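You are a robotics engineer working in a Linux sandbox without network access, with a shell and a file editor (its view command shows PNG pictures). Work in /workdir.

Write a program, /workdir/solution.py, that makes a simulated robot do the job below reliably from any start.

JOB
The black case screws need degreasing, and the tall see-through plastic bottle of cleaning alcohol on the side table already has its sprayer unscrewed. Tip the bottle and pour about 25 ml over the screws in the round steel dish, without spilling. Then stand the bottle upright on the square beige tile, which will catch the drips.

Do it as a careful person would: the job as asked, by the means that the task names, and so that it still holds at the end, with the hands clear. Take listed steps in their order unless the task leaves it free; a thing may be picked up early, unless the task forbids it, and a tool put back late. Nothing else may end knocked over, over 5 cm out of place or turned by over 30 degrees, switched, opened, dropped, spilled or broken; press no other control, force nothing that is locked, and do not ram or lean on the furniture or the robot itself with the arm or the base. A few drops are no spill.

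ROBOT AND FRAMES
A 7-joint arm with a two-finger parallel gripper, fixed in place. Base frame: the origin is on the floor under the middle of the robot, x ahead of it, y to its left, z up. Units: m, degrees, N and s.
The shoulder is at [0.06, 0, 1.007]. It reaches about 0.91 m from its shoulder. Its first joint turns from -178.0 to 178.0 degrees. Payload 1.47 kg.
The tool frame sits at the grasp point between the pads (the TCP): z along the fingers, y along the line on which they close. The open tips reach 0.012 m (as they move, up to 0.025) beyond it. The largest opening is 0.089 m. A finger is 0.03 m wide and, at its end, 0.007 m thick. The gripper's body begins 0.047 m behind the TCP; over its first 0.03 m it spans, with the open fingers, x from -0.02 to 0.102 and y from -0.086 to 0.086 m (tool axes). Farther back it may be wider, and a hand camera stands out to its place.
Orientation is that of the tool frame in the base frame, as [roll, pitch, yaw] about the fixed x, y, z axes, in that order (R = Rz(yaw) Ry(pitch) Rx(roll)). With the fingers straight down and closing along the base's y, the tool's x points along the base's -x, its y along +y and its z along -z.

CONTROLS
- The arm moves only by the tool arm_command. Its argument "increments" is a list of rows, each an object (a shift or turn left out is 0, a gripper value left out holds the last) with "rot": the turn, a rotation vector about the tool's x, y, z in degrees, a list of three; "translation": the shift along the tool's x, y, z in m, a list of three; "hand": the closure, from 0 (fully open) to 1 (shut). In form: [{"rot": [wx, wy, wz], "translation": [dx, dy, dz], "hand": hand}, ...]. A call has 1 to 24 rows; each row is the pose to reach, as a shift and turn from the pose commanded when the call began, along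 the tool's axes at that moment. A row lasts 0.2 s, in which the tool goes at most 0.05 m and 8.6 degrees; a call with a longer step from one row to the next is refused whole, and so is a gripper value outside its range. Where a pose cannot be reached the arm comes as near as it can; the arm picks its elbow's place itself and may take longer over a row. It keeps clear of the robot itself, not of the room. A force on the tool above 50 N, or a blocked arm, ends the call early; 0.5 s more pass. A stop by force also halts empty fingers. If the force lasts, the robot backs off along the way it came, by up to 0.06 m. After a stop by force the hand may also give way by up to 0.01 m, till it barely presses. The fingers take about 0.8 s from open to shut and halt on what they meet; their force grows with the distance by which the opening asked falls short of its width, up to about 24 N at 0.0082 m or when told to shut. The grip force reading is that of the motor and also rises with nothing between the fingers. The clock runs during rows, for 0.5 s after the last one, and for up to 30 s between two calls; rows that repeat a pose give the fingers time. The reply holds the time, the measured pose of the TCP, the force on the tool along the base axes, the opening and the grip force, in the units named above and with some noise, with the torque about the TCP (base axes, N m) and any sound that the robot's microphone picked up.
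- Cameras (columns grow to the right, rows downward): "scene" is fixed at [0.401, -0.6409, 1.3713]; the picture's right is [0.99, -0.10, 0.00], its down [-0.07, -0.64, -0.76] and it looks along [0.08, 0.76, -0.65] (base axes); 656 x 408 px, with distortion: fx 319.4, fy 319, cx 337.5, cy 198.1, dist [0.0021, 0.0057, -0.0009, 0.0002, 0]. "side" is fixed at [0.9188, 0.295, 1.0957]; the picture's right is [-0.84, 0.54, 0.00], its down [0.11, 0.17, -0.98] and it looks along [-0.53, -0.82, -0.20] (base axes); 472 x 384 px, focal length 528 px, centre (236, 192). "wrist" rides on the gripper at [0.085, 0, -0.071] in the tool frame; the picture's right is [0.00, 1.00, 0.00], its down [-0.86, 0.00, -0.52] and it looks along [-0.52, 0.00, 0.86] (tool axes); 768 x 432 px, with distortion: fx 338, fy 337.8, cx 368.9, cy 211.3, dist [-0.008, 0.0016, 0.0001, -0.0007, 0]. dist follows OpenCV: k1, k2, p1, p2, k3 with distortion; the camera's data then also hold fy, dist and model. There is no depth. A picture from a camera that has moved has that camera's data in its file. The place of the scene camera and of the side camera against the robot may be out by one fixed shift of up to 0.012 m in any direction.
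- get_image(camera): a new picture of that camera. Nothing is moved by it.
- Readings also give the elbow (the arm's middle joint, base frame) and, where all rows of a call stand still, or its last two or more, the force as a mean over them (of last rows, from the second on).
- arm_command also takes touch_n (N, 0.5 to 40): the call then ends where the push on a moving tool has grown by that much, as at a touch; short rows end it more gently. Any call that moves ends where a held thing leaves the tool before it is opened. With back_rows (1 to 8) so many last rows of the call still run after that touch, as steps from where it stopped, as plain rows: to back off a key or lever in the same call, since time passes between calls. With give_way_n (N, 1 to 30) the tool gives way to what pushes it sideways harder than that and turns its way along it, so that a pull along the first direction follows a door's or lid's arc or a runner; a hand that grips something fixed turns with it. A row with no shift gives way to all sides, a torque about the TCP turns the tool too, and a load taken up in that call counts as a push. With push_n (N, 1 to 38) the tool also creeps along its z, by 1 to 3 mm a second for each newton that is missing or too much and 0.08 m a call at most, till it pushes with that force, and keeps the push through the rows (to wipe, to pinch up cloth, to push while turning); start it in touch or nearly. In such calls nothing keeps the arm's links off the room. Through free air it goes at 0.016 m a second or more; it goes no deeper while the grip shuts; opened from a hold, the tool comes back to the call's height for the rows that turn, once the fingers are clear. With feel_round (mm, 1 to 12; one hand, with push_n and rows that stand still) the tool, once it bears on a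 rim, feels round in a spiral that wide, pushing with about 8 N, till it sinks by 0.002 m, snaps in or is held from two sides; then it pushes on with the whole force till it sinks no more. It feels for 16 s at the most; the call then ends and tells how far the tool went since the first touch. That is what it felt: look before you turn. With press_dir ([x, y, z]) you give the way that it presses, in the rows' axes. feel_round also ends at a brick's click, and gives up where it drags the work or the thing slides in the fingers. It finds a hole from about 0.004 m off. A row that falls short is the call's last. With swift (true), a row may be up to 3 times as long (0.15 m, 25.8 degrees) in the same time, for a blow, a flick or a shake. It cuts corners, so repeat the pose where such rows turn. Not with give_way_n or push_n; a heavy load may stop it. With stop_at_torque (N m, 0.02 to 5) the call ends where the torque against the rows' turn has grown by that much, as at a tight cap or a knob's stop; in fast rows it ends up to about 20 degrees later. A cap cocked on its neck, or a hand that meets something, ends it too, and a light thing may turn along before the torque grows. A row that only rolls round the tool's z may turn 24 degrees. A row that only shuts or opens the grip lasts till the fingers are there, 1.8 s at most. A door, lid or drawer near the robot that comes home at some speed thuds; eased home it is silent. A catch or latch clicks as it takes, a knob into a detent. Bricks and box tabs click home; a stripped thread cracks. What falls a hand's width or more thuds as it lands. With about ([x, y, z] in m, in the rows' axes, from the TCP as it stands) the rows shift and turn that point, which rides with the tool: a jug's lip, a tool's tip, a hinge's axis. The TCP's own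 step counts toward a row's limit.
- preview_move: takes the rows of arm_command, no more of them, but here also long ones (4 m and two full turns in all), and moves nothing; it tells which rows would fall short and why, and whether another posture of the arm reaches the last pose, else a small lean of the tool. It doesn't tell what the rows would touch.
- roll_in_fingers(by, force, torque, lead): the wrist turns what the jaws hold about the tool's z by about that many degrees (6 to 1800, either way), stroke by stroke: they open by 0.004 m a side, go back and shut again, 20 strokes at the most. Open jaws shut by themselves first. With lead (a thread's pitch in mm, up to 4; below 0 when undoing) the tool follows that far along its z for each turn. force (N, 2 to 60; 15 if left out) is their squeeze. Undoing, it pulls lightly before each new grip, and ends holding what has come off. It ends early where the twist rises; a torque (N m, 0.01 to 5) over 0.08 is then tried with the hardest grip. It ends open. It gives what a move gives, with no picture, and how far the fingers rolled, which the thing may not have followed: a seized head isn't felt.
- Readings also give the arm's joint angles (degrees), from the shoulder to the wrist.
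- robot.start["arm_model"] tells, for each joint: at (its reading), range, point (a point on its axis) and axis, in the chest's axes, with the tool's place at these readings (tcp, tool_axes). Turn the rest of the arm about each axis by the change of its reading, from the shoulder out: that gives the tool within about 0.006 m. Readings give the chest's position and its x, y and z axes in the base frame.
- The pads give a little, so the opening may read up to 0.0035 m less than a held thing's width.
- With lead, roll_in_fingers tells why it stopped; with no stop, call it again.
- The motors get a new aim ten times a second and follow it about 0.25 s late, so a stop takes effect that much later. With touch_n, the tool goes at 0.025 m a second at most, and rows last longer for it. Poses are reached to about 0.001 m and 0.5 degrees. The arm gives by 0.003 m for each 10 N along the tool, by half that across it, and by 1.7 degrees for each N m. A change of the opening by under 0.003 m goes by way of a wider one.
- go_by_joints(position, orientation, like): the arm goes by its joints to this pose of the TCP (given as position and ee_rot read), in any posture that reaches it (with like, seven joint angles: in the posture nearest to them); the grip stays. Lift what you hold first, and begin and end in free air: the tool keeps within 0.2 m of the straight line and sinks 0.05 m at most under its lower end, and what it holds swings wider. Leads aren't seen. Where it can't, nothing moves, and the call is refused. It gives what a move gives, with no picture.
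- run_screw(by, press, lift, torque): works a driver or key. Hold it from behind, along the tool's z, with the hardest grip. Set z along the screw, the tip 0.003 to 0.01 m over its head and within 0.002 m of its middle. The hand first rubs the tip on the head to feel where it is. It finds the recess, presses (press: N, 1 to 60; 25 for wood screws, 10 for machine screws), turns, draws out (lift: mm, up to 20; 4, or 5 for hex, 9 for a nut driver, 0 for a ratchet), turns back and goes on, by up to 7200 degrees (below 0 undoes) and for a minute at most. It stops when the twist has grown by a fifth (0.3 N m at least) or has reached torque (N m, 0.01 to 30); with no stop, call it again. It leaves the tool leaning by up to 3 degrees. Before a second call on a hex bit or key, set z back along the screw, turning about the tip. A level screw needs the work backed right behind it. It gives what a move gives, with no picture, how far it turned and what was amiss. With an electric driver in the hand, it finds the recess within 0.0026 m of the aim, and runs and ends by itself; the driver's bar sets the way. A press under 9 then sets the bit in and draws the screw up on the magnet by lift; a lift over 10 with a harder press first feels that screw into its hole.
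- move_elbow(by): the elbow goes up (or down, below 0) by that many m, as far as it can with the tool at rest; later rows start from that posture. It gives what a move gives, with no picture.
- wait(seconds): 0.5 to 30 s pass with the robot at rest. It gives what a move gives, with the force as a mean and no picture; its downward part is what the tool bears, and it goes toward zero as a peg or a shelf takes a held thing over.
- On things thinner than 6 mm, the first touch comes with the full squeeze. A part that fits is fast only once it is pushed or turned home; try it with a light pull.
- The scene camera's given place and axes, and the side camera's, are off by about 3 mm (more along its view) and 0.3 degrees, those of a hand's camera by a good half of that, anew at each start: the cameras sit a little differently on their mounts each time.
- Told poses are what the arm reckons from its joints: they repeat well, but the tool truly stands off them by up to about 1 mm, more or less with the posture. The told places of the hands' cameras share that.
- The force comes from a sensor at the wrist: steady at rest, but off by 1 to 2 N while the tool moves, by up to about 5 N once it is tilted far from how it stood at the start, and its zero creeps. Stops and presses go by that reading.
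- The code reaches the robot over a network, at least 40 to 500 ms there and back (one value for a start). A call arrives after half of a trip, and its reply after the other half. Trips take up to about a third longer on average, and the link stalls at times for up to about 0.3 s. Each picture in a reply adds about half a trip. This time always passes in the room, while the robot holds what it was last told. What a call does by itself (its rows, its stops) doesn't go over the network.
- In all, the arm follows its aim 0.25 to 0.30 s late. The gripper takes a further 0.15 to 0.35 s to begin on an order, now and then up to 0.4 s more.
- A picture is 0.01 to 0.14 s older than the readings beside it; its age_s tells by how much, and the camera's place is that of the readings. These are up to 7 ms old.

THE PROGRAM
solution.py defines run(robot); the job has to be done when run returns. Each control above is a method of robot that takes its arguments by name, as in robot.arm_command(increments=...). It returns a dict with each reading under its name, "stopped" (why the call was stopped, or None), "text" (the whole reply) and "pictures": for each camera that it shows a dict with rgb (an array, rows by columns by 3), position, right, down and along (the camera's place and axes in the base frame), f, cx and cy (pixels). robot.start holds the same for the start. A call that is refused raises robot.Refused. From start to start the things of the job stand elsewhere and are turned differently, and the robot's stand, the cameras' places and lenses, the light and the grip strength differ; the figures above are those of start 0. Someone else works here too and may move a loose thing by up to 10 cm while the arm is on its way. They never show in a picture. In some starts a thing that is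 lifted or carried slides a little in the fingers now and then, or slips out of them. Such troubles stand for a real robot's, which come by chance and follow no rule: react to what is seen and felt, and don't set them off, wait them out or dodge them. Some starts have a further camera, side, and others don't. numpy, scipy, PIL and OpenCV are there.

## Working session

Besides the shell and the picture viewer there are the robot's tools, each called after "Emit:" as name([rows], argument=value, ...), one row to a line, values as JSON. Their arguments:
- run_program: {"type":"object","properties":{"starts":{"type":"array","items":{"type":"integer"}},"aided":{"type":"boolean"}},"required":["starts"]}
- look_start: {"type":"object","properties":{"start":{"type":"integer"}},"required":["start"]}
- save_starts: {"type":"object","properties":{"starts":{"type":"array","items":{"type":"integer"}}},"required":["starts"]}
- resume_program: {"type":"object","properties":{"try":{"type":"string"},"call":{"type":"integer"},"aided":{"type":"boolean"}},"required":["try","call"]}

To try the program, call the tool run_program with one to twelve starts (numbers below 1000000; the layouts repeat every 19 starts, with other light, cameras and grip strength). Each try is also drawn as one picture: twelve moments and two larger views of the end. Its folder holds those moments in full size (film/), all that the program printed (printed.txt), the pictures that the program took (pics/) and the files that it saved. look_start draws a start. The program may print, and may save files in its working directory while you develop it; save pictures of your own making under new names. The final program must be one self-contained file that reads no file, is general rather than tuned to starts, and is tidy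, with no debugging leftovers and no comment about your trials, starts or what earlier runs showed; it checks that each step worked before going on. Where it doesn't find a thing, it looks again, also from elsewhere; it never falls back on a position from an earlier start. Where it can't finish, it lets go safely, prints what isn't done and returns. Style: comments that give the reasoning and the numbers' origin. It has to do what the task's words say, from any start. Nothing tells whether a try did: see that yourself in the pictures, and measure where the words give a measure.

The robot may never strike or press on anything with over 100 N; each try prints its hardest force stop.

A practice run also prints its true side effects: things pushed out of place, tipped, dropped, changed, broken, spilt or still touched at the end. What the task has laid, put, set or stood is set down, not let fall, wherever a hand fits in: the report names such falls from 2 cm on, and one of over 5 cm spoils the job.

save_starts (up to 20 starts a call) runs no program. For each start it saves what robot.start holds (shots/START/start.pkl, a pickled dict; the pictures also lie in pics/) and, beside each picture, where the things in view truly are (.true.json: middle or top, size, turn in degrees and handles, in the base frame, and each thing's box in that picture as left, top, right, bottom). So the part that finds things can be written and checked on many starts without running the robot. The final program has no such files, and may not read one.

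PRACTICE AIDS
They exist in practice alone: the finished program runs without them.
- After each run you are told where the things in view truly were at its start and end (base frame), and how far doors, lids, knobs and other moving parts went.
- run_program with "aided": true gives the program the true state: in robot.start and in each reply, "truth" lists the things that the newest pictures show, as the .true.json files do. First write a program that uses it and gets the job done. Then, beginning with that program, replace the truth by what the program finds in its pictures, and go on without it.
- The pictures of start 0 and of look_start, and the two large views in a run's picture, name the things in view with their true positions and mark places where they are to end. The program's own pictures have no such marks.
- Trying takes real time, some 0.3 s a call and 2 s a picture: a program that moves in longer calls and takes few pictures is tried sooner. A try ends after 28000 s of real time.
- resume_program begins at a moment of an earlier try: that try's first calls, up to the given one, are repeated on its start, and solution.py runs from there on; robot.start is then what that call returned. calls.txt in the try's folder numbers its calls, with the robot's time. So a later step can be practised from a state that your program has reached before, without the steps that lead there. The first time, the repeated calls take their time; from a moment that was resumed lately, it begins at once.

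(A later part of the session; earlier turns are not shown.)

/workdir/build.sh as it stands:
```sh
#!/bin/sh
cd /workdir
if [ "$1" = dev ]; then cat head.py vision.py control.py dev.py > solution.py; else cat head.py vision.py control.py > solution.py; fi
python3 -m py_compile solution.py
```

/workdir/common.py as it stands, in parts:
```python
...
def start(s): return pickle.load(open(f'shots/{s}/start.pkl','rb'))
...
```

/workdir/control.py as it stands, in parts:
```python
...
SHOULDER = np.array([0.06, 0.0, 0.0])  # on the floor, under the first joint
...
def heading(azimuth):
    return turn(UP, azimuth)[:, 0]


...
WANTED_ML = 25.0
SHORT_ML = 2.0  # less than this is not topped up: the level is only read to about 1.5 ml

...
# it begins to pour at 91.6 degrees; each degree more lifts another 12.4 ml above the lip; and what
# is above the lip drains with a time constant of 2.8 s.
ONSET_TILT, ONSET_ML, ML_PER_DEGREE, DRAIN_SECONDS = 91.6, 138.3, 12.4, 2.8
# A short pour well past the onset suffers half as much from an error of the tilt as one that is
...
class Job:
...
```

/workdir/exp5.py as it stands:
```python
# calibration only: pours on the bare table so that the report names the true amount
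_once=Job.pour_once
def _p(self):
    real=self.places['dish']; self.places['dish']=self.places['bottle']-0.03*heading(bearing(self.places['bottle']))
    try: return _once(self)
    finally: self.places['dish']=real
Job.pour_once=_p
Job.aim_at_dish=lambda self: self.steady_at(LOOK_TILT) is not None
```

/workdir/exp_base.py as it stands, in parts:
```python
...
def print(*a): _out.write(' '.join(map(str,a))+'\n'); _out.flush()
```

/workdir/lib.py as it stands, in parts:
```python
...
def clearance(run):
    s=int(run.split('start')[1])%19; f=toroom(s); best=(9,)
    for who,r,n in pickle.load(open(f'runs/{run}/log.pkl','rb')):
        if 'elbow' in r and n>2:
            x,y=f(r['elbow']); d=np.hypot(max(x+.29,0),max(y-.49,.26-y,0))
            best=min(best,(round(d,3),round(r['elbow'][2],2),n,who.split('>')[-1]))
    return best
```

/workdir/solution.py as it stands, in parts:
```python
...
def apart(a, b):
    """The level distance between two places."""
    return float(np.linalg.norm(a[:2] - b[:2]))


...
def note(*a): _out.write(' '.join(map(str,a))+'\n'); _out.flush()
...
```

```bash
cd /workdir && cat vision.py
```

```text
# ---------------------------------------------------------------------------------------------
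# Seeing. A milky bottle and a mirror-like dish have no colour of their own, so each thing is found
# by its edges: its known outline is projected for many poses, and the best match is refined.
# An outline is a pair of arrays: points in space, and the tangents of the edge at those points.
# ---------------------------------------------------------------------------------------------

class View:
    """One picture with its camera. With `tool` (position, axes) it works in the tool's frame."""

    def __init__(self, picture, tool=None):
        self.origin = np.array(picture["position"], float)
        self.axes = np.array([picture["right"], picture["down"], picture["along"]], float)
        if tool is not None:
            self.origin = tool[1].T @ (self.origin - tool[0])
            self.axes = self.axes @ tool[1]
        self.focal = np.array([picture["f"], picture.get("fy", picture["f"])])
        self.centre = np.array([picture["cx"], picture["cy"]])
        self.dist = picture.get("dist", np.zeros(5))
        # Logarithms make contrasts independent of exposure and colour cast.
        self.log = np.log(np.asarray(picture["rgb"], np.float32) + 20)
        self.size = np.array(self.log.shape[1::-1])
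        self.free = np.zeros(self.log.shape[:2], np.uint8)
        self.free[2:-2, 2:-2] = 1
        self.fields = {}

    def hide(self, points):
        """Marks the part of the picture that a convex body with these corners covers."""
        corners = np.rint(np.clip(self.project(points)[0], -5000, 5000)).astype(np.int32)
        cv2.fillConvexPoly(self.free, cv2.convexHull(corners), 0)

    def nearest(self, pixels):
        """Row and column indices for the pixels."""
        whole = np.rint(np.clip(pixels, 0, self.size - 1)).astype(int)
        return whole[..., 1], whole[..., 0]

    def project(self, points):
        """Pixels of the points, and whether they can be seen there."""
        local = (points - self.origin) @ self.axes.T
        depth = np.maximum(local[..., 2], 1e-3)
        x, y = local[..., 0] / depth, local[..., 1] / depth
        k1, k2, p1, p2, k3 = self.dist
        r2 = np.minimum(x * x + y * y, 4.0)  # the lens model holds only within the field of view
        gain = 1 + r2 * (k1 + r2 * (k2 + r2 * k3))
        pixels = np.stack([x * gain + 2 * p1 * x * y + p2 * (r2 + 2 * x * x),
                           y * gain + 2 * p2 * x * y + p1 * (r2 + 2 * y * y)], -1)
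        pixels = pixels * self.focal + self.centre
        return pixels, (self.free[self.nearest(pixels)] > 0) & (local[..., 2] > 0.01)

    def normals(self, points, tangents):
        """Unit vectors across the edge, in the picture."""
        across = np.cross(tangents, points - self.origin) @ self.axes[:2].T
        return across / (np.linalg.norm(across, axis=-1, keepdims=True) + 1e-12)

    def sample(self, image, pixels):
        return map_coordinates(image, [pixels[..., 1], pixels[..., 0]], order=1, mode="nearest")

    def colours(self, points):
        """Log colours at those of the points that are in the picture."""
        pixels, seen = self.project(points)
        return self.log[self.nearest(pixels[seen])]

    def edge_field(self, blur):
        """Edge direction as a doubled angle, so that light-dark and dark-light count alike. Its
        length saturates just above the grain, so faint edges count as much as strong ones."""
        if blur not in self.fields:
            gy, gx = np.gradient(cv2.GaussianBlur(self.log, (0, 0), blur), axis=(0, 1))
            xx, yy, xy = (gx * gx).sum(2), (gy * gy).sum(2), (gx * gy).sum(2)
            floor = max(3 * np.percentile(xx + yy, 30), 3e-5 / blur ** 2)
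            self.fields[blur] = np.dstack([xx - yy, 2 * xy]) / (xx + yy + floor)[..., None]
        return self.fields[blur]

    def match(self, outline, blur):
        """For each pose, the share of the outline that lies along edges of the picture. Parts out
        of view are excused as long as 60 % of it is in view."""
        points, tangents = outline
        pixels, seen = self.project(points)
        field = self.edge_field(blur)[self.nearest(pixels)]
        nx, ny = np.moveaxis(self.normals(points, tangents), -1, 0)
        along = np.maximum(field[..., 0] * (nx * nx - ny * ny) + field[..., 1] * 2 * nx * ny, 0)
        return (along ** 3 * seen).sum(-1) / np.maximum(seen.sum(-1), 0.6 * seen.shape[-1])

    def scores(self, model, poses, blur):
        chunks = np.array_split(poses, len(poses) // 2000 + 1)
        return np.concatenate([self.match(model(c, self.origin), blur) for c in chunks])

    def snap(self, model, pose, slack, reaches=(5, 3, 2)):
        """Refines a pose: finds the nearest edge across each point of the outline, within
        `reaches` pixels, and fits the pose to these. `slack` is how far each parameter may go.
        Returns the pose and the share of the outline that lies on an edge to within a pixel."""
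        smooth = cv2.GaussianBlur(self.log, (0, 0), 0.8)
        start, pose = np.array(pose, float), np.array(pose, float)
        for reach in reaches:
            points, tangents = (a[0] for a in model(pose[None], self.origin))
            pixels, seen = self.project(points)
            if seen.sum() < 12:
                return pose, 0.0
            across = self.normals(points, tangents)
            steps = span(reach + 0.5, 0.25)
            probes = pixels[:, None] + steps[:, None] * across[:, None]
            slope = sum(np.gradient(self.sample(smooth[..., c], probes), axis=1) ** 2
                        for c in range(3))
            slope = cv2.GaussianBlur(slope, (5, 1), 0) * np.exp(-(steps / reach) ** 2)
            best = slope.argmax(1)
            found = probes[np.arange(len(best)), best]
            use = seen & (best > 0) & (best < len(steps) - 1)

            def misfit(p):
                now = self.project(model(p[None], self.origin)[0][0])[0]
                return np.r_[((now - found) * across).sum(1)[use], (p - start) / slack]

            pose = least_squares(misfit, pose, loss="cauchy", f_scale=0.7, x_scale=slack).x
        return pose, float(self.match(model(pose[None], self.origin), 1.0)[0])


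def circle(centres, radius, count):
    angle = np.linspace(0, 2 * np.pi, count, endpoint=False)
    spokes = np.stack([np.cos(angle), np.sin(angle), 0 * angle], -1)
    points = centres[:, None] + radius * spokes
    return points, np.broadcast_to(np.cross(UP, spokes), points.shape)


def joined(*outlines):
    return tuple(np.concatenate(parts, 1) for parts in zip(*outlines))


def tile_outline(poses, eye):
    """Poses: x, y, z of the middle of the underside, and the turn in radians."""
    angle = poses[:, 3, None] + np.repeat(np.arange(4), 10) * np.pi / 2
    out = np.stack([np.cos(angle), np.sin(angle), 0 * angle], -1)
    along = np.cross(UP, out)
    share = np.tile(np.linspace(-0.44, 0.44, 10), 4)[:, None]
    return poses[:, None, :3] + TILE_THICK * UP + TILE_SIDE * (out / 2 + share * along), along


def dish_outline(poses, eye):
    """Poses: x, y, z of the middle of the underside. The edges are the rim and the floor."""
    return joined(circle(poses + DISH_RIM_H * UP, DISH_RIM_R, 40),
                  circle(poses + DISH_FLOOR_H * UP, DISH_FLOOR_R, 24))


def bottle_edges(feet, axes, eye, close_up):
    """The edges that the bottle shows to `eye`: silhouette, mouth and foot of the neck. Angles
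    round the bottle count from the side that faces the eye."""
    height = ((eye - feet) * axes).sum(-1, keepdims=True)
    toward = eye - feet - height * axes
    away = np.maximum(np.linalg.norm(toward, axis=-1, keepdims=True), 1e-4)
    e1, e3 = (toward / away)[:, None], axes[:, None]
    e2 = np.cross(e3, e1)

    def at(radius, z, angle):
        radius, z, angle, _ = (a[..., None] for a in np.broadcast_arrays(radius, z, angle, away))
        spoke = np.cos(angle) * e1 + np.sin(angle) * e2
        return feet[:, None] + radius * spoke + z * e3, np.cross(e3, spoke)

    def flanks(radius, heights):
        angle = np.arccos(np.minimum(radius / away, 1)) * np.repeat([-1, 1], len(heights))
        points = at(radius, np.tile(heights, 2), angle)[0]
        return points, np.broadcast_to(e3, points.shape)

    def all_round(count):
        return (np.arange(count) + 0.5) * 2 * np.pi / count

    # Round the body the silhouette runs along the lowest corner whose upper face is seen.
    r, z = BODY_PROFILE.T
    angle = all_round(32)
    faces_eye = ((away * np.cos(angle))[..., None] - r[:-1]
                 > (np.diff(r) / np.diff(z) * (height - z[:-1]))[:, None])
    corner = np.where(faces_eye.any(-1), faces_eye.argmax(-1), len(r) - 2)
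    parts = [at(r[corner], z[corner], angle), at(NECK_R, BOTTLE_H, all_round(20)),
             at(NECK_R, NECK_FOOT, np.linspace(-1.1, 1.1, 8)),
             flanks(NECK_R, np.linspace(0.156, 0.166, 3))]
    if close_up:
        parts += [flanks(BODY_R, np.linspace(0.066, 0.126, 11)),
                  at(NECK_BORE_R, BOTTLE_H, all_round(16))]
    else:
        parts.append(flanks(BODY_R, np.linspace(0.012, 0.122, 16)))
    return joined(*parts)


def bottle_outline(poses, eye):
    """Poses: x, y, z of the foot of the standing bottle."""
    return bottle_edges(poses, np.broadcast_to(UP, poses.shape), eye, False)


def held_axis(lean):
    """The bottle's axis in the tool frame. The flat pads keep it square to the tool's y, so the
    lean about y (radians, towards the wrist) is its only freedom to turn."""
    return np.stack([np.cos(lean), 0 * lean, -np.sin(lean)], -1)


def held_outline(poses, eye):
    """Poses, in the tool frame: x, y, z of the middle of the mouth, and the lean."""
    axes = held_axis(poses[:, 3])
    return bottle_edges(poses[:, :3] - BOTTLE_H * axes, axes, eye, True)


def peaks(poses, scores, count, spacing):
    """The best poses that lie at least `spacing` from each other."""
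    chosen, scores = [], scores.copy()
    while len(chosen) < count and scores.max() > 0:
        chosen.append(poses[scores.argmax()])
        scores[np.linalg.norm(poses[:, :3] - chosen[-1][:3], axis=1) < spacing] = 0
    return chosen


def table_patch(view, middle, radius, step):
    """Places on the table within `radius` of `middle` that the view shows."""
    offsets = grid(span(radius, step), span(radius, step), [0.0])
    places = np.r_[middle[:2], TABLE_Z] + offsets[np.linalg.norm(offsets, axis=1) <= radius]
    return places[view.project(places)[1] | view.project(places + 0.08 * UP)[1]]


def ring_colours(view, centre, radii):
    return view.colours(np.vstack([circle(centre[None], r, 48)[0][0] for r in radii]))


def looks_like_tile(view, pose):
    """Evenly beige: yellower than the table round it, and about as light."""
    top = pose[:3] + TILE_THICK * UP
    inside = ring_colours(view, top, [0.015, 0.03, 0.042])
    around = ring_colours(view, top, [0.078, 0.088])
    if min(len(inside), len(around)) < 40:
        return False
    around = around[around.mean(1) >= np.median(around.mean(1))]
    red, green, blue = np.median(inside, 0) - np.median(around, 0)
    return 0.04 < red - blue < 0.6 and red > green - 0.03 and abs(green) < 0.35


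def looks_like_dish(view, pose):
    """Black screws lie apart on a floor that is not black itself. A reel, a roll of tape or a bend
    of cable can match the outline, but not this. A screw covers about 65 square millimetres."""
    side = span(0.024, 0.001)
    offsets = grid(side, side, [0.007])
    pixels, seen = view.project(pose + offsets)
    seen &= np.linalg.norm(offsets[:, :2], axis=1) < 0.024
    if seen.sum() < 600:
        return False
    light = view.sample(view.log[..., 1], pixels)
    floor = np.median(light[seen])
    dark = (seen & (light < floor - 0.3)).reshape(len(side), -1).astype(np.uint8)
    areas = cv2.connectedComponentsWithStats(dark)[2][1:, cv2.CC_STAT_AREA]
    screws = areas[(areas >= 20) & (areas < 200)]
    return len(screws) > 1 and screws.sum() > 130 and floor > np.median(view.log[..., 1]) - 1.1


def best_fit(view, model, candidates, slack, plausible=lambda view, pose: True):
    fits = [view.snap(model, pose, slack) for pose in candidates]
    return max((f for f in fits if plausible(view, f[0])), key=lambda f: f[1], default=(None, 0.0))


def search_step(view, middle):
    """A grid step of about four pixels at that place, within sensible bounds."""
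    distance = np.linalg.norm(np.r_[middle[:2], TABLE_Z] - view.origin)
    return float(np.clip(4 * distance / view.focal[0], 0.002, 0.005))


# The camera sits a few millimetres off its told place, so the fits may shift that much in height.
PLACE_SLACK = np.array([0.01, 0.01, 0.002])


def find_tile(view, middle, radius):
    places = table_patch(view, middle, radius, 0.008)
    if not len(places):
        return None, 0.0
    # Yellowish patches of the tile's size name the candidates, and their edges decide.
    yellow = np.clip(view.log[..., 0] - view.log[..., 2], -0.5, 0.5)
    light = view.log[..., 1]

    def ring(image, r):
        return view.sample(image, view.project(circle(places + TILE_THICK * UP, r, 12)[0])[0])

    gain = np.median(ring(yellow, 0.035), 1) - np.median(ring(yellow, 0.08), 1)
    gain = gain + 0.5 * (ring(yellow, 0.04).mean(1) - ring(yellow, 0.065).mean(1))
    gain *= np.median(ring(light, 0.035), 1) > np.percentile(ring(light, 0.08), 70, axis=1) - 0.35
    near = grid(span(0.024, 0.003), span(0.024, 0.003), [0.0], np.radians(np.arange(0, 90, 5)))
    candidates = []
    for place in [np.r_[middle[:2], TABLE_Z]] + peaks(places, gain, 6, 0.05):
        poses = np.r_[place, 0] + near
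        candidates.append(poses[view.scores(tile_outline, poses, 1.5).argmax()])
    return best_fit(view, tile_outline, candidates, np.r_[PLACE_SLACK, 0.1], looks_like_tile)


def find_dish(view, middle, radius):
    places = table_patch(view, middle, radius, search_step(view, middle))
    if not len(places):
        return None, 0.0
    candidates = peaks(places, view.scores(dish_outline, places, 2.0), 16, 0.012)
    pose, fit = best_fit(view, dish_outline, candidates, PLACE_SLACK, looks_like_dish)
    if pose is None:
        return None, 0.0
    # The table's height tells the distance better than the size of a shiny rim does.
    ray = pose + DISH_RIM_H / 2 * UP - view.origin
    return pose + ray * (TABLE_Z - pose[2]) / ray[2], fit


def find_bottle(view, middle, radius):
    places = table_patch(view, middle, radius, 0.7 * search_step(view, middle))
    # From straight above, the outline shrinks to rings that any round thing would match.
    places = places[np.linalg.norm(places[:, :2] - view.origin[:2], axis=1) > 0.08]
    if not len(places):
        return None, 0.0
    places[:, 2] = middle[2]
    candidates = peaks(places, view.scores(bottle_outline, places, 2.0), 6, 0.008)
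    # The bottle is tall enough for its own size to give its distance, so its height is left free.
    return best_fit(view, bottle_outline, candidates, np.array([0.01, 0.01, 0.006]))


def find_held(view, guess):
    """The bottle's pose in the hand: near `guess`, or else anywhere that it can have slid to."""
    def best(poses, count):
        starts = peaks(poses, view.scores(held_outline, poses, 2.5), count, 0.002)
        slack = np.array([0.003, 0.003, 0.003, 0.05])
        fits = [view.snap(held_outline, pose, slack, (7, 4, 2, 2)) for pose in starts]
        return max(fits, key=lambda f: f[1], default=(guess, 0.0))

    near = best(guess + grid(*[span(0.006, 0.001)] * 3, [0.0]), 3)
    if near[1] > 0.42 and np.linalg.norm(near[0][:3] - guess[:3]) < 0.0025:
        return near
    # It slides down its axis or out of the fingers, and it turns about the pads at the TCP.
    slide, out, lean = grid(np.arange(-0.009, 0.066, 0.0015), np.arange(-0.008, 0.017, 0.0015),
                            np.radians(np.arange(-15, 28, 3))).T
    above, ahead = seat(guess)
    axis = held_axis(guess[3] + lean)
    mouth = (above - slide)[:, None] * axis + (ahead + out)[:, None] * np.cross(axis, [0, 1, 0])
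    far = best(np.c_[mouth + [0, guess[1], 0], guess[3] + lean], 5)
    return max(near, far, key=lambda f: f[1])


def seat(held):
    """How far the mouth stands above the TCP, and the bottle's axis ahead of it."""
    axis = held_axis(held[3])
    return np.array([held[:3] @ axis, held[:3] @ np.cross(axis, [0, 1, 0])])


def read_level(view, foot, axis, from_above):
    """The height of the liquid's surface over the bottle's foot, given as ml of bore, or None.

    The surface shows as a slightly blue disc. From the side, its far edge tells the height. From
    above, a small error of the axis would spoil that, so the disc's place is fitted too, and its
    size in the picture tells the height."""
    smooth = cv2.GaussianBlur(view.log, (0, 0), 1.2)
    redness = 4 * smooth[..., 0] - 1.5 * (smooth[..., 1] + smooth[..., 2])
    ahead = unit((foot - view.origin) * [1, 1, 0])
    angle = np.radians(np.linspace(-1, 1, 100) * (120 if from_above else 60))[:, None]
    spokes = np.cos(angle) * ahead + np.sin(angle) * np.cross(UP, ahead)

    def contrast(discs):
        """Discs: shift in x and y, and height, in mm. Saturation keeps highlights from ruling."""
        centres = foot + (discs[:, 2:] * axis + discs * [1, 1, 0]) / 1000
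        rim = centres[:, None] + BORE_R * spokes
        pixels, seen = view.project(rim)
        outward = 1.2 * unit(view.project(rim + 0.0005 * spokes)[0] - pixels)
        seen &= pixels[..., 1] < view.size[1] - 5
        step = view.sample(redness, pixels + outward) - view.sample(redness, pixels - outward)
        return (np.tanh(step / 0.1) * seen).sum(-1) / np.maximum(seen.sum(-1), 50)

    if from_above:
        discs = grid(span(4, 1), span(4, 1), np.arange(12.0, 80))
        start = discs[contrast(discs).argmax()]
        simplex = start + np.vstack([np.zeros(3), 0.5 * np.eye(3)])
        disc = minimize(lambda d: -contrast(d[None])[0], start, method="Nelder-Mead",
                        options={"xatol": 0.01, "fatol": 1e-5, "initial_simplex": simplex}).x
    else:
        discs = grid([0.0], [0.0], np.arange(12, 80, 0.05))
        disc = discs[contrast(discs).argmax()]
    return disc[2] / 1000 * ML_PER_METRE if contrast(disc[None])[0] > 0.4 else None
```

```bash
cd /workdir && ./build.sh dev && cat exp5.py >> solution.py && cat brief.py && cat seq.sh && ls runs | tail -8
```

```text
import sys,re,glob,numpy as np,pickle
for d in sorted(glob.glob(f'/workdir/runs/{sys.argv[1]}*')):
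    L=open(d+'/notes.txt').read().splitlines(); out=[]; who=''; lasth=None; J=[]
    for l in L:
        if not l.startswith('   ##'):
            who=l.split()[1].split('>')[-2:] ; 
            if 'stopped' in l and 'put_down' not in l: out.append('STOP '+l[:40])
            m=re.search(r' w \d\S+ \[(.*?)\]',l)
            if m and 'find_things' not in l: J.append([int(x) for x in m.group(1).split()])
            if 'close_fingers 2' in l: out.append('GRIP'); lasth=None
            continue
        w=l.split()
        if w[1]=='held':
            v=[float(x) for x in re.findall(r'-?\d+\.\d*',l)]
            if lasth is None or np.hypot(v[0]-lasth[0],v[2]-lasth[2])>2.5 or v[6]<.4: out.append(f'h({v[4]:.0f},{v[5]:.0f},{v[3]:.1f}°,{v[6]:.2f})'); lasth=v
        elif w[1]=='tilt':
            if out and out[-1].startswith('T'): out.pop()
            out.append('T'+w[2])
        elif w[1]=='level': out.append('L'+w[2])
        else: out.append(w[1][0]+re.findall(r'(\d\.\d+)\) \d',l)[-1][1:] if 'None' not in l else w[1][0]+'-')
    J=np.array(J)
    print(d.split('/')[-1],' '.join(out),'| j3',J[:,2].min(),J[:,2].max(),'j4',J[:,3].max(),'j5',J[:,4].min(),J[:,4].max(),'j6',J[:,5].min())
grep -E "held|tilt|level|pour_once|put_down 1|close_fingers 2" runs/$1/notes.txt | grep -v PIC | sed -E 's/array//g; s/ +/ /g; s/\[[^]]*\] F.*//; s/[0-9.]+s$//; s/held \(\(\[[^,]*,[^,]*,[^,]*,/h(/; s/\]\), \(\[/|/; s/\]\),//; s/[a-z_]+>//g;s/## //g' | uniq | tr '\n' ';' | tr -s ' '; echo
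021_start37
021_start7
022_start23
022_start27
022_start30
022_start32
022_start34
022_start37
```

Emit:
run_program(starts=[27,32,28,29,31,24], aided=true)

```text
start 27: the program ran to its end; ended at 74 s after 42 calls; force stops 0; side effects: spilled 24 ml or g; something was spilt; picture: runs/023_start27/film.png
truly, at the start (base frame, m): spray bottle middle [0.643, -0.53, 0.865], turned 135.0 degrees; screw dish middle [0.575, -0.466, 0.793], turned 45.0 degrees; ceramic tile middle [0.651, -0.339, 0.784], turned 135.0 degrees; black mains lead middle [0.396, -0.522, 0.787]; black plug middle [0.48, -0.552, 0.801], turned -45.0 degrees; appliance connector middle [0.399, -0.59, 0.785], turned 135.0 degrees; back cover screw middle [0.565, -0.456, 0.79], turned 45.0 degrees; back cover screw middle [0.565, -0.476, 0.79], turned 46.0 degrees; travel adaptor middle [0.515, -0.587, 0.807], turned -45.0 degrees; back cover screw middle [0.585, -0.456, 0.79], turned 46.0 degrees; back cover screw middle [0.585, -0.476, 0.79], turned 46.0 degrees
truly, at the end (base frame, m): spray bottle middle [0.653, -0.338, 0.873], turned 149.0 degrees; screw dish middle [0.575, -0.466, 0.793], turned 45.0 degrees; ceramic tile middle [0.651, -0.339, 0.784], turned 135.0 degrees; back cover screw middle [0.565, -0.456, 0.79], turned 45.0 degrees; back cover screw middle [0.585, -0.456, 0.79], turned 46.0 degrees; back cover screw middle [0.565, -0.476, 0.79], turned 46.0 degrees; back cover screw middle [0.585, -0.476, 0.79], turned 46.0 degrees; black plug middle [0.48, -0.552, 0.801], turned -45.0 degrees; black mains lead middle [0.396, -0.522, 0.787]; travel adaptor middle [0.515, -0.587, 0.807], turned -45.0 degrees; appliance connector middle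 [0.399, -0.59, 0.785], turned 135.0 degrees; wire reel middle [0.554, -0.644, 0.806], turned 145.0 degrees; power strip switch middle [0.724, -0.63, 0.826], turned to -12.0 degrees (shut -12.0, open 12.0); television plug middle [0.679, -0.669, 0.838], turned 131.0 degrees
truly, parts that move: power strip switch turns from -12 (shut) to 12 (open) degrees: -12 at the start, -12 to -12 on the way, -12 at the end; pliers handle turns from 0 (shut) to 14 (open) degrees: -0 at the start, -0 to -0 on the way, -0 at the end
The level, seen from the side, is down by 23.3 ml.
Poured 25.5 ml of the 25 ml asked for; the bottle stands on the tile.

start 32: the program ran to its end; ended at 84 s after 42 calls; force stops 0; side effects: spilled 24 ml or g; something was spilt; picture: runs/023_start32/film.png
truly, at the start (base frame, m): spray bottle middle [0.537, -0.424, 0.865], turned 135.0 degrees; screw dish middle [0.394, -0.317, 0.793], turned -109.0 degrees; ceramic tile middle [0.544, -0.233, 0.784], turned 135.0 degrees; back cover screw middle [0.381, -0.313, 0.79], turned -109.0 degrees; back cover screw middle [0.399, -0.304, 0.79], turned -109.0 degrees; back cover screw middle [0.389, -0.331, 0.79], turned -109.0 degrees; back cover screw middle [0.407, -0.322, 0.79], turned -109.0 degrees; black plug middle [0.374, -0.446, 0.801], turned -45.0 degrees; black mains lead middle [0.29, -0.416, 0.787]; travel adaptor middle [0.409, -0.481, 0.807], turned -45.0 degrees; appliance connector middle [0.293, -0.484, 0.785], turned 135.0 degrees; wire reel middle [0.448, -0.538, 0.806], turned 145.0 degrees; television plug middle [0.573, -0.563, 0.838], turned 131.0 degrees; power strip switch middle [0.618, -0.523, 0.826], turned to -12.0 degrees (shut -12.0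, open 12.0)
truly, at the end (base frame, m): spray bottle middle [0.548, -0.234, 0.873], turned 151.0 degrees; screw dish middle [0.394, -0.317, 0.793], turned -109.0 degrees; ceramic tile middle [0.544, -0.233, 0.784], turned 135.0 degrees; black plug middle [0.374, -0.446, 0.801], turned -45.0 degrees; black mains lead middle [0.29, -0.416, 0.787]; travel adaptor middle [0.409, -0.481, 0.807], turned -45.0 degrees; appliance connector middle [0.293, -0.484, 0.785], turned 135.0 degrees; wire reel middle [0.448, -0.538, 0.806], turned 145.0 degrees; power strip switch middle [0.618, -0.523, 0.826], turned to -12.0 degrees (shut -12.0, open 12.0); television plug middle [0.573, -0.563, 0.838], turned 131.0 degrees; power strip middle [0.543, -0.589, 0.801], turned 131.0 degrees
truly, parts that move: power strip switch turns from -12 (shut) to 12 (open) degrees: -12 at the start, -12 to -12 on the way, -12 at the end; pliers handle turns from 0 (shut) to 14 (open) degrees: -0 at the start, -0 to -0 on the way, -0 at the end
The level, seen from the side, is down by 22.2 ml.
Poured 24.3 ml of the 25 ml asked for; the bottle stands on the tile.

start 28: the program ran to its end; ended at 76 s after 42 calls; force stops 0; side effects: spilled 26 ml or g; something was spilt; picture: runs/023_start28/film.png
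truly, at the start (base frame, m): spray bottle middle [0.537, -0.424, 0.865], turned 135.0 degrees; screw dish middle [0.466, -0.312, 0.793], turned -143.0 degrees; ceramic tile middle [0.544, -0.233, 0.784], turned 135.0 degrees; black mains lead middle [0.29, -0.416, 0.787]; black plug middle [0.374, -0.446, 0.801], turned -45.0 degrees; appliance connector middle [0.293, -0.484, 0.785], turned 135.0 degrees; travel adaptor middle [0.409, -0.481, 0.807], turned -45.0 degrees; back cover screw middle [0.455, -0.32, 0.79], turned -143.0 degrees; back cover screw middle [0.458, -0.301, 0.79], turned -143.0 degrees; back cover screw middle [0.474, -0.323, 0.79], turned -143.0 degrees; back cover screw middle [0.477, -0.303, 0.79], turned -143.0 degrees; wire reel middle [0.448, -0.538, 0.806], turned 145.0 degrees
truly, at the end (base frame, m): spray bottle middle [0.546, -0.233, 0.873], turned 151.0 degrees; screw dish middle [0.466, -0.312, 0.793], turned -143.0 degrees; ceramic tile middle [0.544, -0.233, 0.784], turned 135.0 degrees; back cover screw middle [0.458, -0.301, 0.79], turned -143.0 degrees; back cover screw middle [0.477, -0.303, 0.79], turned -143.0 degrees; back cover screw middle [0.455, -0.32, 0.79], turned -143.0 degrees; back cover screw middle [0.474, -0.323, 0.79], turned -143.0 degrees; black plug middle [0.374, -0.446, 0.801], turned -45.0 degrees; black mains lead middle [0.29, -0.416, 0.787]; travel adaptor middle [0.409, -0.481, 0.807], turned -45.0 degrees; appliance connector middle [0.293, -0.484, 0.785], turned 135.0 degrees; wire reel middle [0.448, -0.538, 0.806], turned 145.0 degrees; power strip switch middle [0.618, -0.523, 0.826], turned to -12.0 degrees (shut -12.0, open 12.0); television plug middle [0.573, -0.563, 0.838], turned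 131.0 degrees; power strip middle [0.543, -0.589, 0.801], turned 131.0 degrees
truly, parts that move: power strip switch turns from -12 (shut) to 12 (open) degrees: -12 at the start, -12 to -12 on the way, -12 at the end; pliers handle turns from 0 (shut) to 14 (open) degrees: -0 at the start, -0 to -0 on the way, -0 at the end
The level, seen from the side, is down by 25.4 ml.
Poured 25.9 ml of the 25 ml asked for; the bottle stands on the tile.

start 29: the program ran to its end; ended at 107 s after 55 calls; force stops 0; side effects: spilled 27 ml or g; something was spilt; picture: runs/023_start29/film.png
truly, at the start (base frame, m): spray bottle middle [0.608, -0.424, 0.865], turned 135.0 degrees; screw dish middle [0.512, -0.344, 0.793], turned 79.0 degrees; ceramic tile middle [0.615, -0.233, 0.784], turned 135.0 degrees; back cover screw middle [0.515, -0.33, 0.79], turned 79.0 degrees
truly, at the end (base frame, m): spray bottle middle [0.617, -0.235, 0.873], turned 150.0 degrees; screw dish middle [0.512, -0.344, 0.793], turned 79.0 degrees; ceramic tile middle [0.615, -0.233, 0.784], turned 135.0 degrees; back cover screw middle [0.509, -0.357, 0.79], turned 79.0 degrees; black plug middle [0.445, -0.446, 0.801], turned -45.0 degrees; black mains lead middle [0.361, -0.416, 0.787]; travel adaptor middle [0.48, -0.481, 0.807], turned -45.0 degrees; appliance connector middle [0.364, -0.484, 0.785], turned 135.0 degrees; wire reel middle [0.518, -0.538, 0.806], turned 145.0 degrees; power strip switch middle [0.689, -0.523, 0.826], turned to -12.0 degrees (shut -12.0, open 12.0); television plug middle [0.644, -0.563, 0.838], turned 131.0 degrees
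truly, parts that move: power strip switch turns from -12 (shut) to 12 (open) degrees: -12 at the start, -12 to -12 on the way, -12 at the end; pliers handle turns from 0 (shut) to 14 (open) degrees: -0 at the start, -0 to -0 on the way, -0 at the end
The level, seen from the side, is down by 28.4 ml.
Poured 24.7 ml of the 25 ml asked for; the bottle stands on the tile.

start 31: the program ran to its end; ended at 106 s after 55 calls; force stops 0; side effects: spilled 27 ml or g; something was spilt; picture: runs/023_start31/film.png
truly, at the start (base frame, m): spray bottle middle [0.643, -0.46, 0.865], turned 135.0 degrees; screw dish middle [0.541, -0.329, 0.793], turned -137.0 degrees; ceramic tile middle [0.651, -0.269, 0.784], turned 135.0 degrees
truly, at the end (base frame, m): spray bottle middle [0.651, -0.271, 0.873], turned 149.0 degrees; screw dish middle [0.541, -0.329, 0.793], turned -137.0 degrees; ceramic tile middle [0.651, -0.269, 0.784], turned 135.0 degrees; back cover screw middle [0.531, -0.319, 0.79], turned -137.0 degrees; back cover screw middle [0.551, -0.319, 0.79], turned -137.0 degrees; back cover screw middle [0.55, -0.339, 0.79], turned -137.0 degrees; black plug middle [0.48, -0.481, 0.801], turned -45.0 degrees; black mains lead middle [0.396, -0.451, 0.787]; travel adaptor middle [0.515, -0.516, 0.807], turned -45.0 degrees; appliance connector middle [0.399, -0.52, 0.785], turned 135.0 degrees; wire reel middle [0.554, -0.574, 0.806], turned 145.0 degrees; power strip switch middle [0.724, -0.559, 0.826], turned to -12.0 degrees (shut -12.0, open 12.0); television plug middle [0.679, -0.598, 0.838], turned 131.0 degrees
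truly, parts that move: power strip switch turns from -12 (shut) to 12 (open) degrees: -12 at the start, -12 to -12 on the way, -12 at the end; pliers handle turns from 0 (shut) to 14 (open) degrees: -0 at the start, -0 to -0 on the way, -0 at the end
The level, seen from the side, is down by 25.8 ml.
Poured 24.9 ml of the 25 ml asked for; the bottle stands on the tile.

start 24: the program ran to its end; ended at 77 s after 42 calls; force stops 0; side effects: spilled 24 ml or g; something was spilt; picture: runs/023_start24/film.png
truly, at the start (base frame, m): spray bottle middle [0.679, -0.495, 0.865], turned 135.0 degrees; screw dish middle [0.535, -0.376, 0.793], turned 108.0 degrees; ceramic tile middle [0.686, -0.304, 0.784], turned 135.0 degrees; black mains lead middle [0.432, -0.487, 0.787]; back cover screw middle [0.521, -0.381, 0.79], turned 108.0 degrees; appliance connector middle [0.435, -0.555, 0.785], turned 135.0 degrees; back cover screw middle [0.53, -0.363, 0.79], turned 108.0 degrees; black plug middle [0.515, -0.517, 0.801], turned -45.0 degrees; back cover screw middle [0.539, -0.389, 0.79], turned 108.0 degrees; back cover screw middle [0.548, -0.372, 0.79], turned 108.0 degrees
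truly, at the end (base frame, m): spray bottle middle [0.689, -0.303, 0.873], turned 149.0 degrees; screw dish middle [0.535, -0.376, 0.793], turned 108.0 degrees; ceramic tile middle [0.686, -0.304, 0.784], turned 135.0 degrees; black plug middle [0.515, -0.517, 0.801], turned -45.0 degrees; black mains lead middle [0.432, -0.487, 0.787]; travel adaptor middle [0.55, -0.552, 0.807], turned -45.0 degrees; appliance connector middle [0.435, -0.555, 0.785], turned 135.0 degrees; wire reel middle [0.589, -0.609, 0.806], turned 145.0 degrees; power strip switch middle [0.759, -0.594, 0.826], turned to -12.0 degrees (shut -12.0, open 12.0); television plug middle [0.714, -0.633, 0.838], turned 131.0 degrees
truly, parts that move: power strip switch turns from -12 (shut) to 12 (open) degrees: -12 at the start, -12 to -12 on the way, -12 at the end; pliers handle turns from 0 (shut) to 14 (open) degrees: -0 at the start, -0 to -0 on the way, -0 at the end
The level, seen from the side, is down by 23.0 ml.
Poured 24.4 ml of the 25 ml asked for; the bottle stands on the tile.
```

```bash
cd /workdir && python3 brief.py 023; sh seq.sh 023_start29; sh seq.sh 023_start31; python3 -c "
from lib import *
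import glob
for d in sorted(glob.glob('runs/022*')): print(d, clearance(d.split('/')[-1]))
" 2>&1 | tail -20; cat lib.py
```

```text
023_start24 d.55 d.8 t.79 b.53 b.66 b.67 L137.2 b.72 h(87,1,14.7°,0.56) GRIP h(87,2,14.6°,0.61) L138.2 T87.59 L113.3 t.84 b.68 L114.7 t.94 | j3 -68 16 j4 146 j5 1 171 j6 -65
023_start27 d.62 d.75 t.81 b.59 b.61 b.64 L140.4 b.66 h(84,4,14.9°,0.59) GRIP h(84,4,15.0°,0.67) L138.0 T87.46 L113.8 t.87 b.7 L116.0 t.57 | j3 -69 28 j4 149 j5 1 170 j6 -67
023_start28 d.71 d.83 t.86 b.61 b.63 b.65 L139.1 b.66 h(86,3,15.0°,0.56) GRIP h(86,3,15.2°,0.68) L138.1 T87.37 L112.7 t.86 b.74 L113.2 t.74 | j3 -2 22 j4 175 j5 -4 61 j6 -87
023_start29 d.56 d.75 t.77 b.52 b.58 b.61 L136.9 b.62 h(86,2,14.8°,0.48) GRIP h(86,3,14.7°,0.61) L137.5 T87.71 L114.3 T89.51 L112.4 t.77 b.67 L108.7 t.85 | j3 -2 24 j4 165 j5 -1 68 j6 -78
023_start31 d.58 d.74 t.79 b.54 b.61 b.65 L135.9 b.67 h(85,3,14.9°,0.50) GRIP h(85,2,14.7°,0.53) L137.8 T87.78 L114.0 T89.58 L111.9 t.82 b.7 L111.0 t.69 | j3 -73 8 j4 156 j5 -2 174 j6 -71
023_start32 d.67 d.82 t.9 b.58 b.62 b.63 L139.1 b.49 h(89,2,14.8°,0.53) GRIP h(89,3,15.3°,0.58) L136.5 T87.71 L113.5 t.88 b.7 L115.7 t.93 | j3 0 23 j4 175 j5 -2 61 j6 -88
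 level 136.9 ; h( 14.8|85.9, 2.3 0.48) ;15 close_fingers 2 t 27.5 ; h( 14.7|85.6, 2.9 0.61) ; level 137.5 ; h( 14.6|85.9, 2.6 0.48) ;19 tip 24 t 36.7 ; h( 15.4|86.1, 2.8 0.46) ;21 tip 12 t 40.6 ; h( 14.9|85.7, 2.9 0.6) ; tilt 87.71;23 pour_once 15 t 45.1 ;24 tip 9 t 47.6 ; h( 15.1|86.8, 3.1 0.45) ;26 tip 24 t 53.8 ; h( 14.7|86.1, 2.6 0.48) ; level 114.3 ; h( 14.7|86.2, 2.6 0.47) ;32 tip 24 t 64.4 ; h( 14.8|86., 3. 0.48) ;34 tip 14 t 68.6 ; h( 14.8|85.6, 2.8 0.58) ; tilt 89.51;36 pour_once 11 t 72.3 ;37 tip 10 t 75.0 ; h( 15.2|86.4, 3. 0.45) ;39 tip 24 t 82.2 ; h( 14.6|85.8, 3. 0.53) ; level 112.4 ; h( 14.8|85.7, 3. 0.54) ; h( 14.7|86.2, 3. 0.61) ;49 put_down 10 t 99.0 ; h( 14.8|85.7, 3. 0.63) ; level 108.7 ;
 level 135.9 ; h( 14.9|85.3, 2.6 0.5) ;15 close_fingers 2 t 28.4 ; h( 14.7|84.8, 2.5 0.53) ; level 137.8 ; h( 14.8|85.5, 2.4 0.51) ;19 tip 24 t 37.5 ; h( 14.8|84.7, 1.7 0.5) ;21 tip 12 t 41.6 ; h( 15. |84.7, 2.5 0.58) ; tilt 87.78;23 pour_once 15 t 46.1 ;24 tip 9 t 48.6 ; h( 14.9|85.1, 2.3 0.48) ;26 tip 24 t 55.0 ; h( 14.5|85. , 2.3 0.51) ; level 114.0 ; h( 14.5|85. , 2.3 0.5) ;32 tip 24 t 65.9 ; h( 14.6|84.5, 1.9 0.48) ;34 tip 14 t 70.1 ; h( 14.8|84.5, 2.5 0.58) ; tilt 89.58;36 pour_once 11 t 73.8 ;37 tip 10 t 76.5 ; h( 14.7|84.2, 1.9 0.49) ;39 tip 24 t 82.7 ; h( 14.8|85. , 2.7 0.46) ; level 111.9 ; h( 14.8|84.9, 2.9 0.47) ; h( 14.5|85.2, 2.2 0.6) ;49 put_down 10 t 98.5 ; h( 15. |85.3, 2.5 0.62) ; level 111.0 ;
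runs/022_start23 (np.float64(0.229), 1.09, 13, 'stand_off')
runs/022_start27 (np.float64(0.213), 1.15, 11, 'stand_off')
runs/022_start30 (np.float64(0.229), 1.17, 11, 'stand_off')
runs/022_start32 (np.float64(0.252), 1.2, 11, 'stand_off')
runs/022_start34 (np.float64(0.253), 1.2, 11, 'stand_off')
runs/022_start37 (np.float64(0.255), 1.19, 59, 'tip')
import sys,time,os,json,re
from common import *
exec(open('head.py').read()+open('vision.py').read())
np.set_printoptions(precision=1,suppress=True,linewidth=200)
def pics(run):
    "yields who, picture, tool, truth, last reading"
    L=pickle.load(open(f'runs/{run}/log.pkl','rb')); last=None; K={}
    files=sorted(f for f in glob.glob(f'runs/{run}/pics/*_wrist.png') if '000_' not in f); k=0
    for who,r,n in L:
        for t in r.get('truth',[]): K[t['name']]=t
        if 'position' in r: last=r; continue
        p=json.load(open(files[k][:-3]+'json')); p['rgb']=cv2.imread(files[k])[...,::-1]; p['file']=files[k]; k+=1
        for key in('position','right','down','along','dist'): p[key]=np.array(p[key])
        yield who,p,(np.array(last['position']),Rotation.from_euler('xyz',last['ee_rot'],degrees=True).as_matrix()),dict(K),last
def nominal(pitch=15,above=0.085,ahead=0.003):
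    lean=np.radians(pitch); ax=held_axis(np.array(lean)); fw=np.cross(ax,[0,1,0])
    return np.r_[above*ax+ahead*fw,lean]
def clearance(run):
    s=int(run.split('start')[1])%19; f=toroom(s); best=(9,)
    for who,r,n in pickle.load(open(f'runs/{run}/log.pkl','rb')):
        if 'elbow' in r and n>2:
            x,y=f(r['elbow']); d=np.hypot(max(x+.29,0),max(y-.49,.26-y,0))
            best=min(best,(round(d,3),round(r['elbow'][2],2),n,who.split('>')[-1]))
    return best
```

```bash
cd /workdir && python3 - <<'E'
s=open('control.py').read()
s=s.replace("SHORT_ML = 2.0  # less","SHORT_ML = 2.5  # less")
s=s.replace("time constant of 2.8 s.","time constant of 3 s.").replace("91.6, 138.3, 12.4, 2.8","91.6, 138.3, 12.4, 3.0")
open('control.py','w').write(s)
E
cat > exp8.py <<'E'
# practice only: pretends that the things were first seen 0.08 to 0.1 m from where they are
_ft=Job.find_things
def _f(self):
    _ft(self)
    rng=np.random.default_rng(int(np.asarray(self.arm.robot.start['pictures']['wrist']['rgb']).sum())%100000)
    for name in ('dish','tile','bottle'):
        for _ in range(200):
            p=self.places[name]+rng.uniform(0.085,0.1)*heading(rng.uniform(0,360))
            if apart(p,SHOULDER)<0.9 and all(apart(p,q)>0.09 for n,q in self.places.items() if n!=name): break
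        note('   ## fake',name,self.places[name],'->',p); self.places[name]=p
Job.find_things=_f
E
./build.sh dev && cat exp8.py >> solution.py && ls runs/022_start27/pics && grep -n PIC runs/022_start27/notes.txt | cut -c1-80
```

```text
000_scene.json
000_scene.png
000_side.json
000_side.png
000_wrist.json
000_wrist.png
004_wrist.json
004_wrist.png
007_wrist.json
007_wrist.png
010_wrist.json
010_wrist.png
012_wrist.json
012_wrist.png
014_wrist.json
014_wrist.png
017_wrist.json
017_wrist.png
019_wrist.json
019_wrist.png
022_wrist.json
022_wrist.png
025_wrist.json
025_wrist.png
029_wrist.json
029_wrist.png
033_wrist.json
033_wrist.png
038_wrist.json
038_wrist.png
042_wrist.json
042_wrist.png
044_wrist.json
044_wrist.png
048_wrist.json
048_wrist.png
054_wrist.json
054_wrist.png
3:3 find_things>view PIC [('spray ', [0.643, -0.53, 0.865], 0), ('screw ', [0.57
7:6 find_things>survey>view PIC [('spray ', [0.643, -0.53, 0.865], 0), ('screw '
12:8 pick_up>close_in>stand_off>view PIC [('spray ', [0.643, -0.53, 0.865], 0), 
15:10 pick_up>close_in>stand_off>view PIC [('spray ', [0.643, -0.53, 0.865], 0),
19:12 pick_up>close_in>stand_off>view PIC [('spray ', [0.643, -0.53, 0.865], 0),
22:14 pick_up>close_fingers PIC [('spray ', [0.643, -0.53, 0.865], 0), ('screw '
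25:16 pick_up>close_fingers PIC [('spray ', [0.645, -0.529, 0.865], 0), ('screw 
29:18 pour>lift_securely>watch_grip PIC [('spray ', [0.645, -0.528, 0.921], 0), 
32:20 pour>pour_once>aim_at_dish>steady_at>watch_grip PIC [('spray ', [0.66, -0.
37:23 pour>pour_once>steady_at>watch_grip PIC [('spray ', [0.66, -0.41, 0.88], 8
43:26 pour>pour_once>watch_grip PIC [('spray ', [0.659, -0.411, 0.898], 70), ('s
48:30 pour>measure_poured>lift_securely>watch_grip PIC [('spray ', [0.645, -0.52
53:33 stand_on_tile>look_for_tile>watch_grip PIC [('spray ', [0.504, -0.448, 0.9
57:35 stand_on_tile>put_down>watch_grip PIC [('spray ', [0.654, -0.338, 0.921], 
61:38 stand_on_tile>put_down>watch_grip PIC [('spray ', [0.654, -0.338, 0.873], 
67:43 check_standing>stand_off>view PIC [('spray ', [0.654, -0.338, 0.873], 0), 
```

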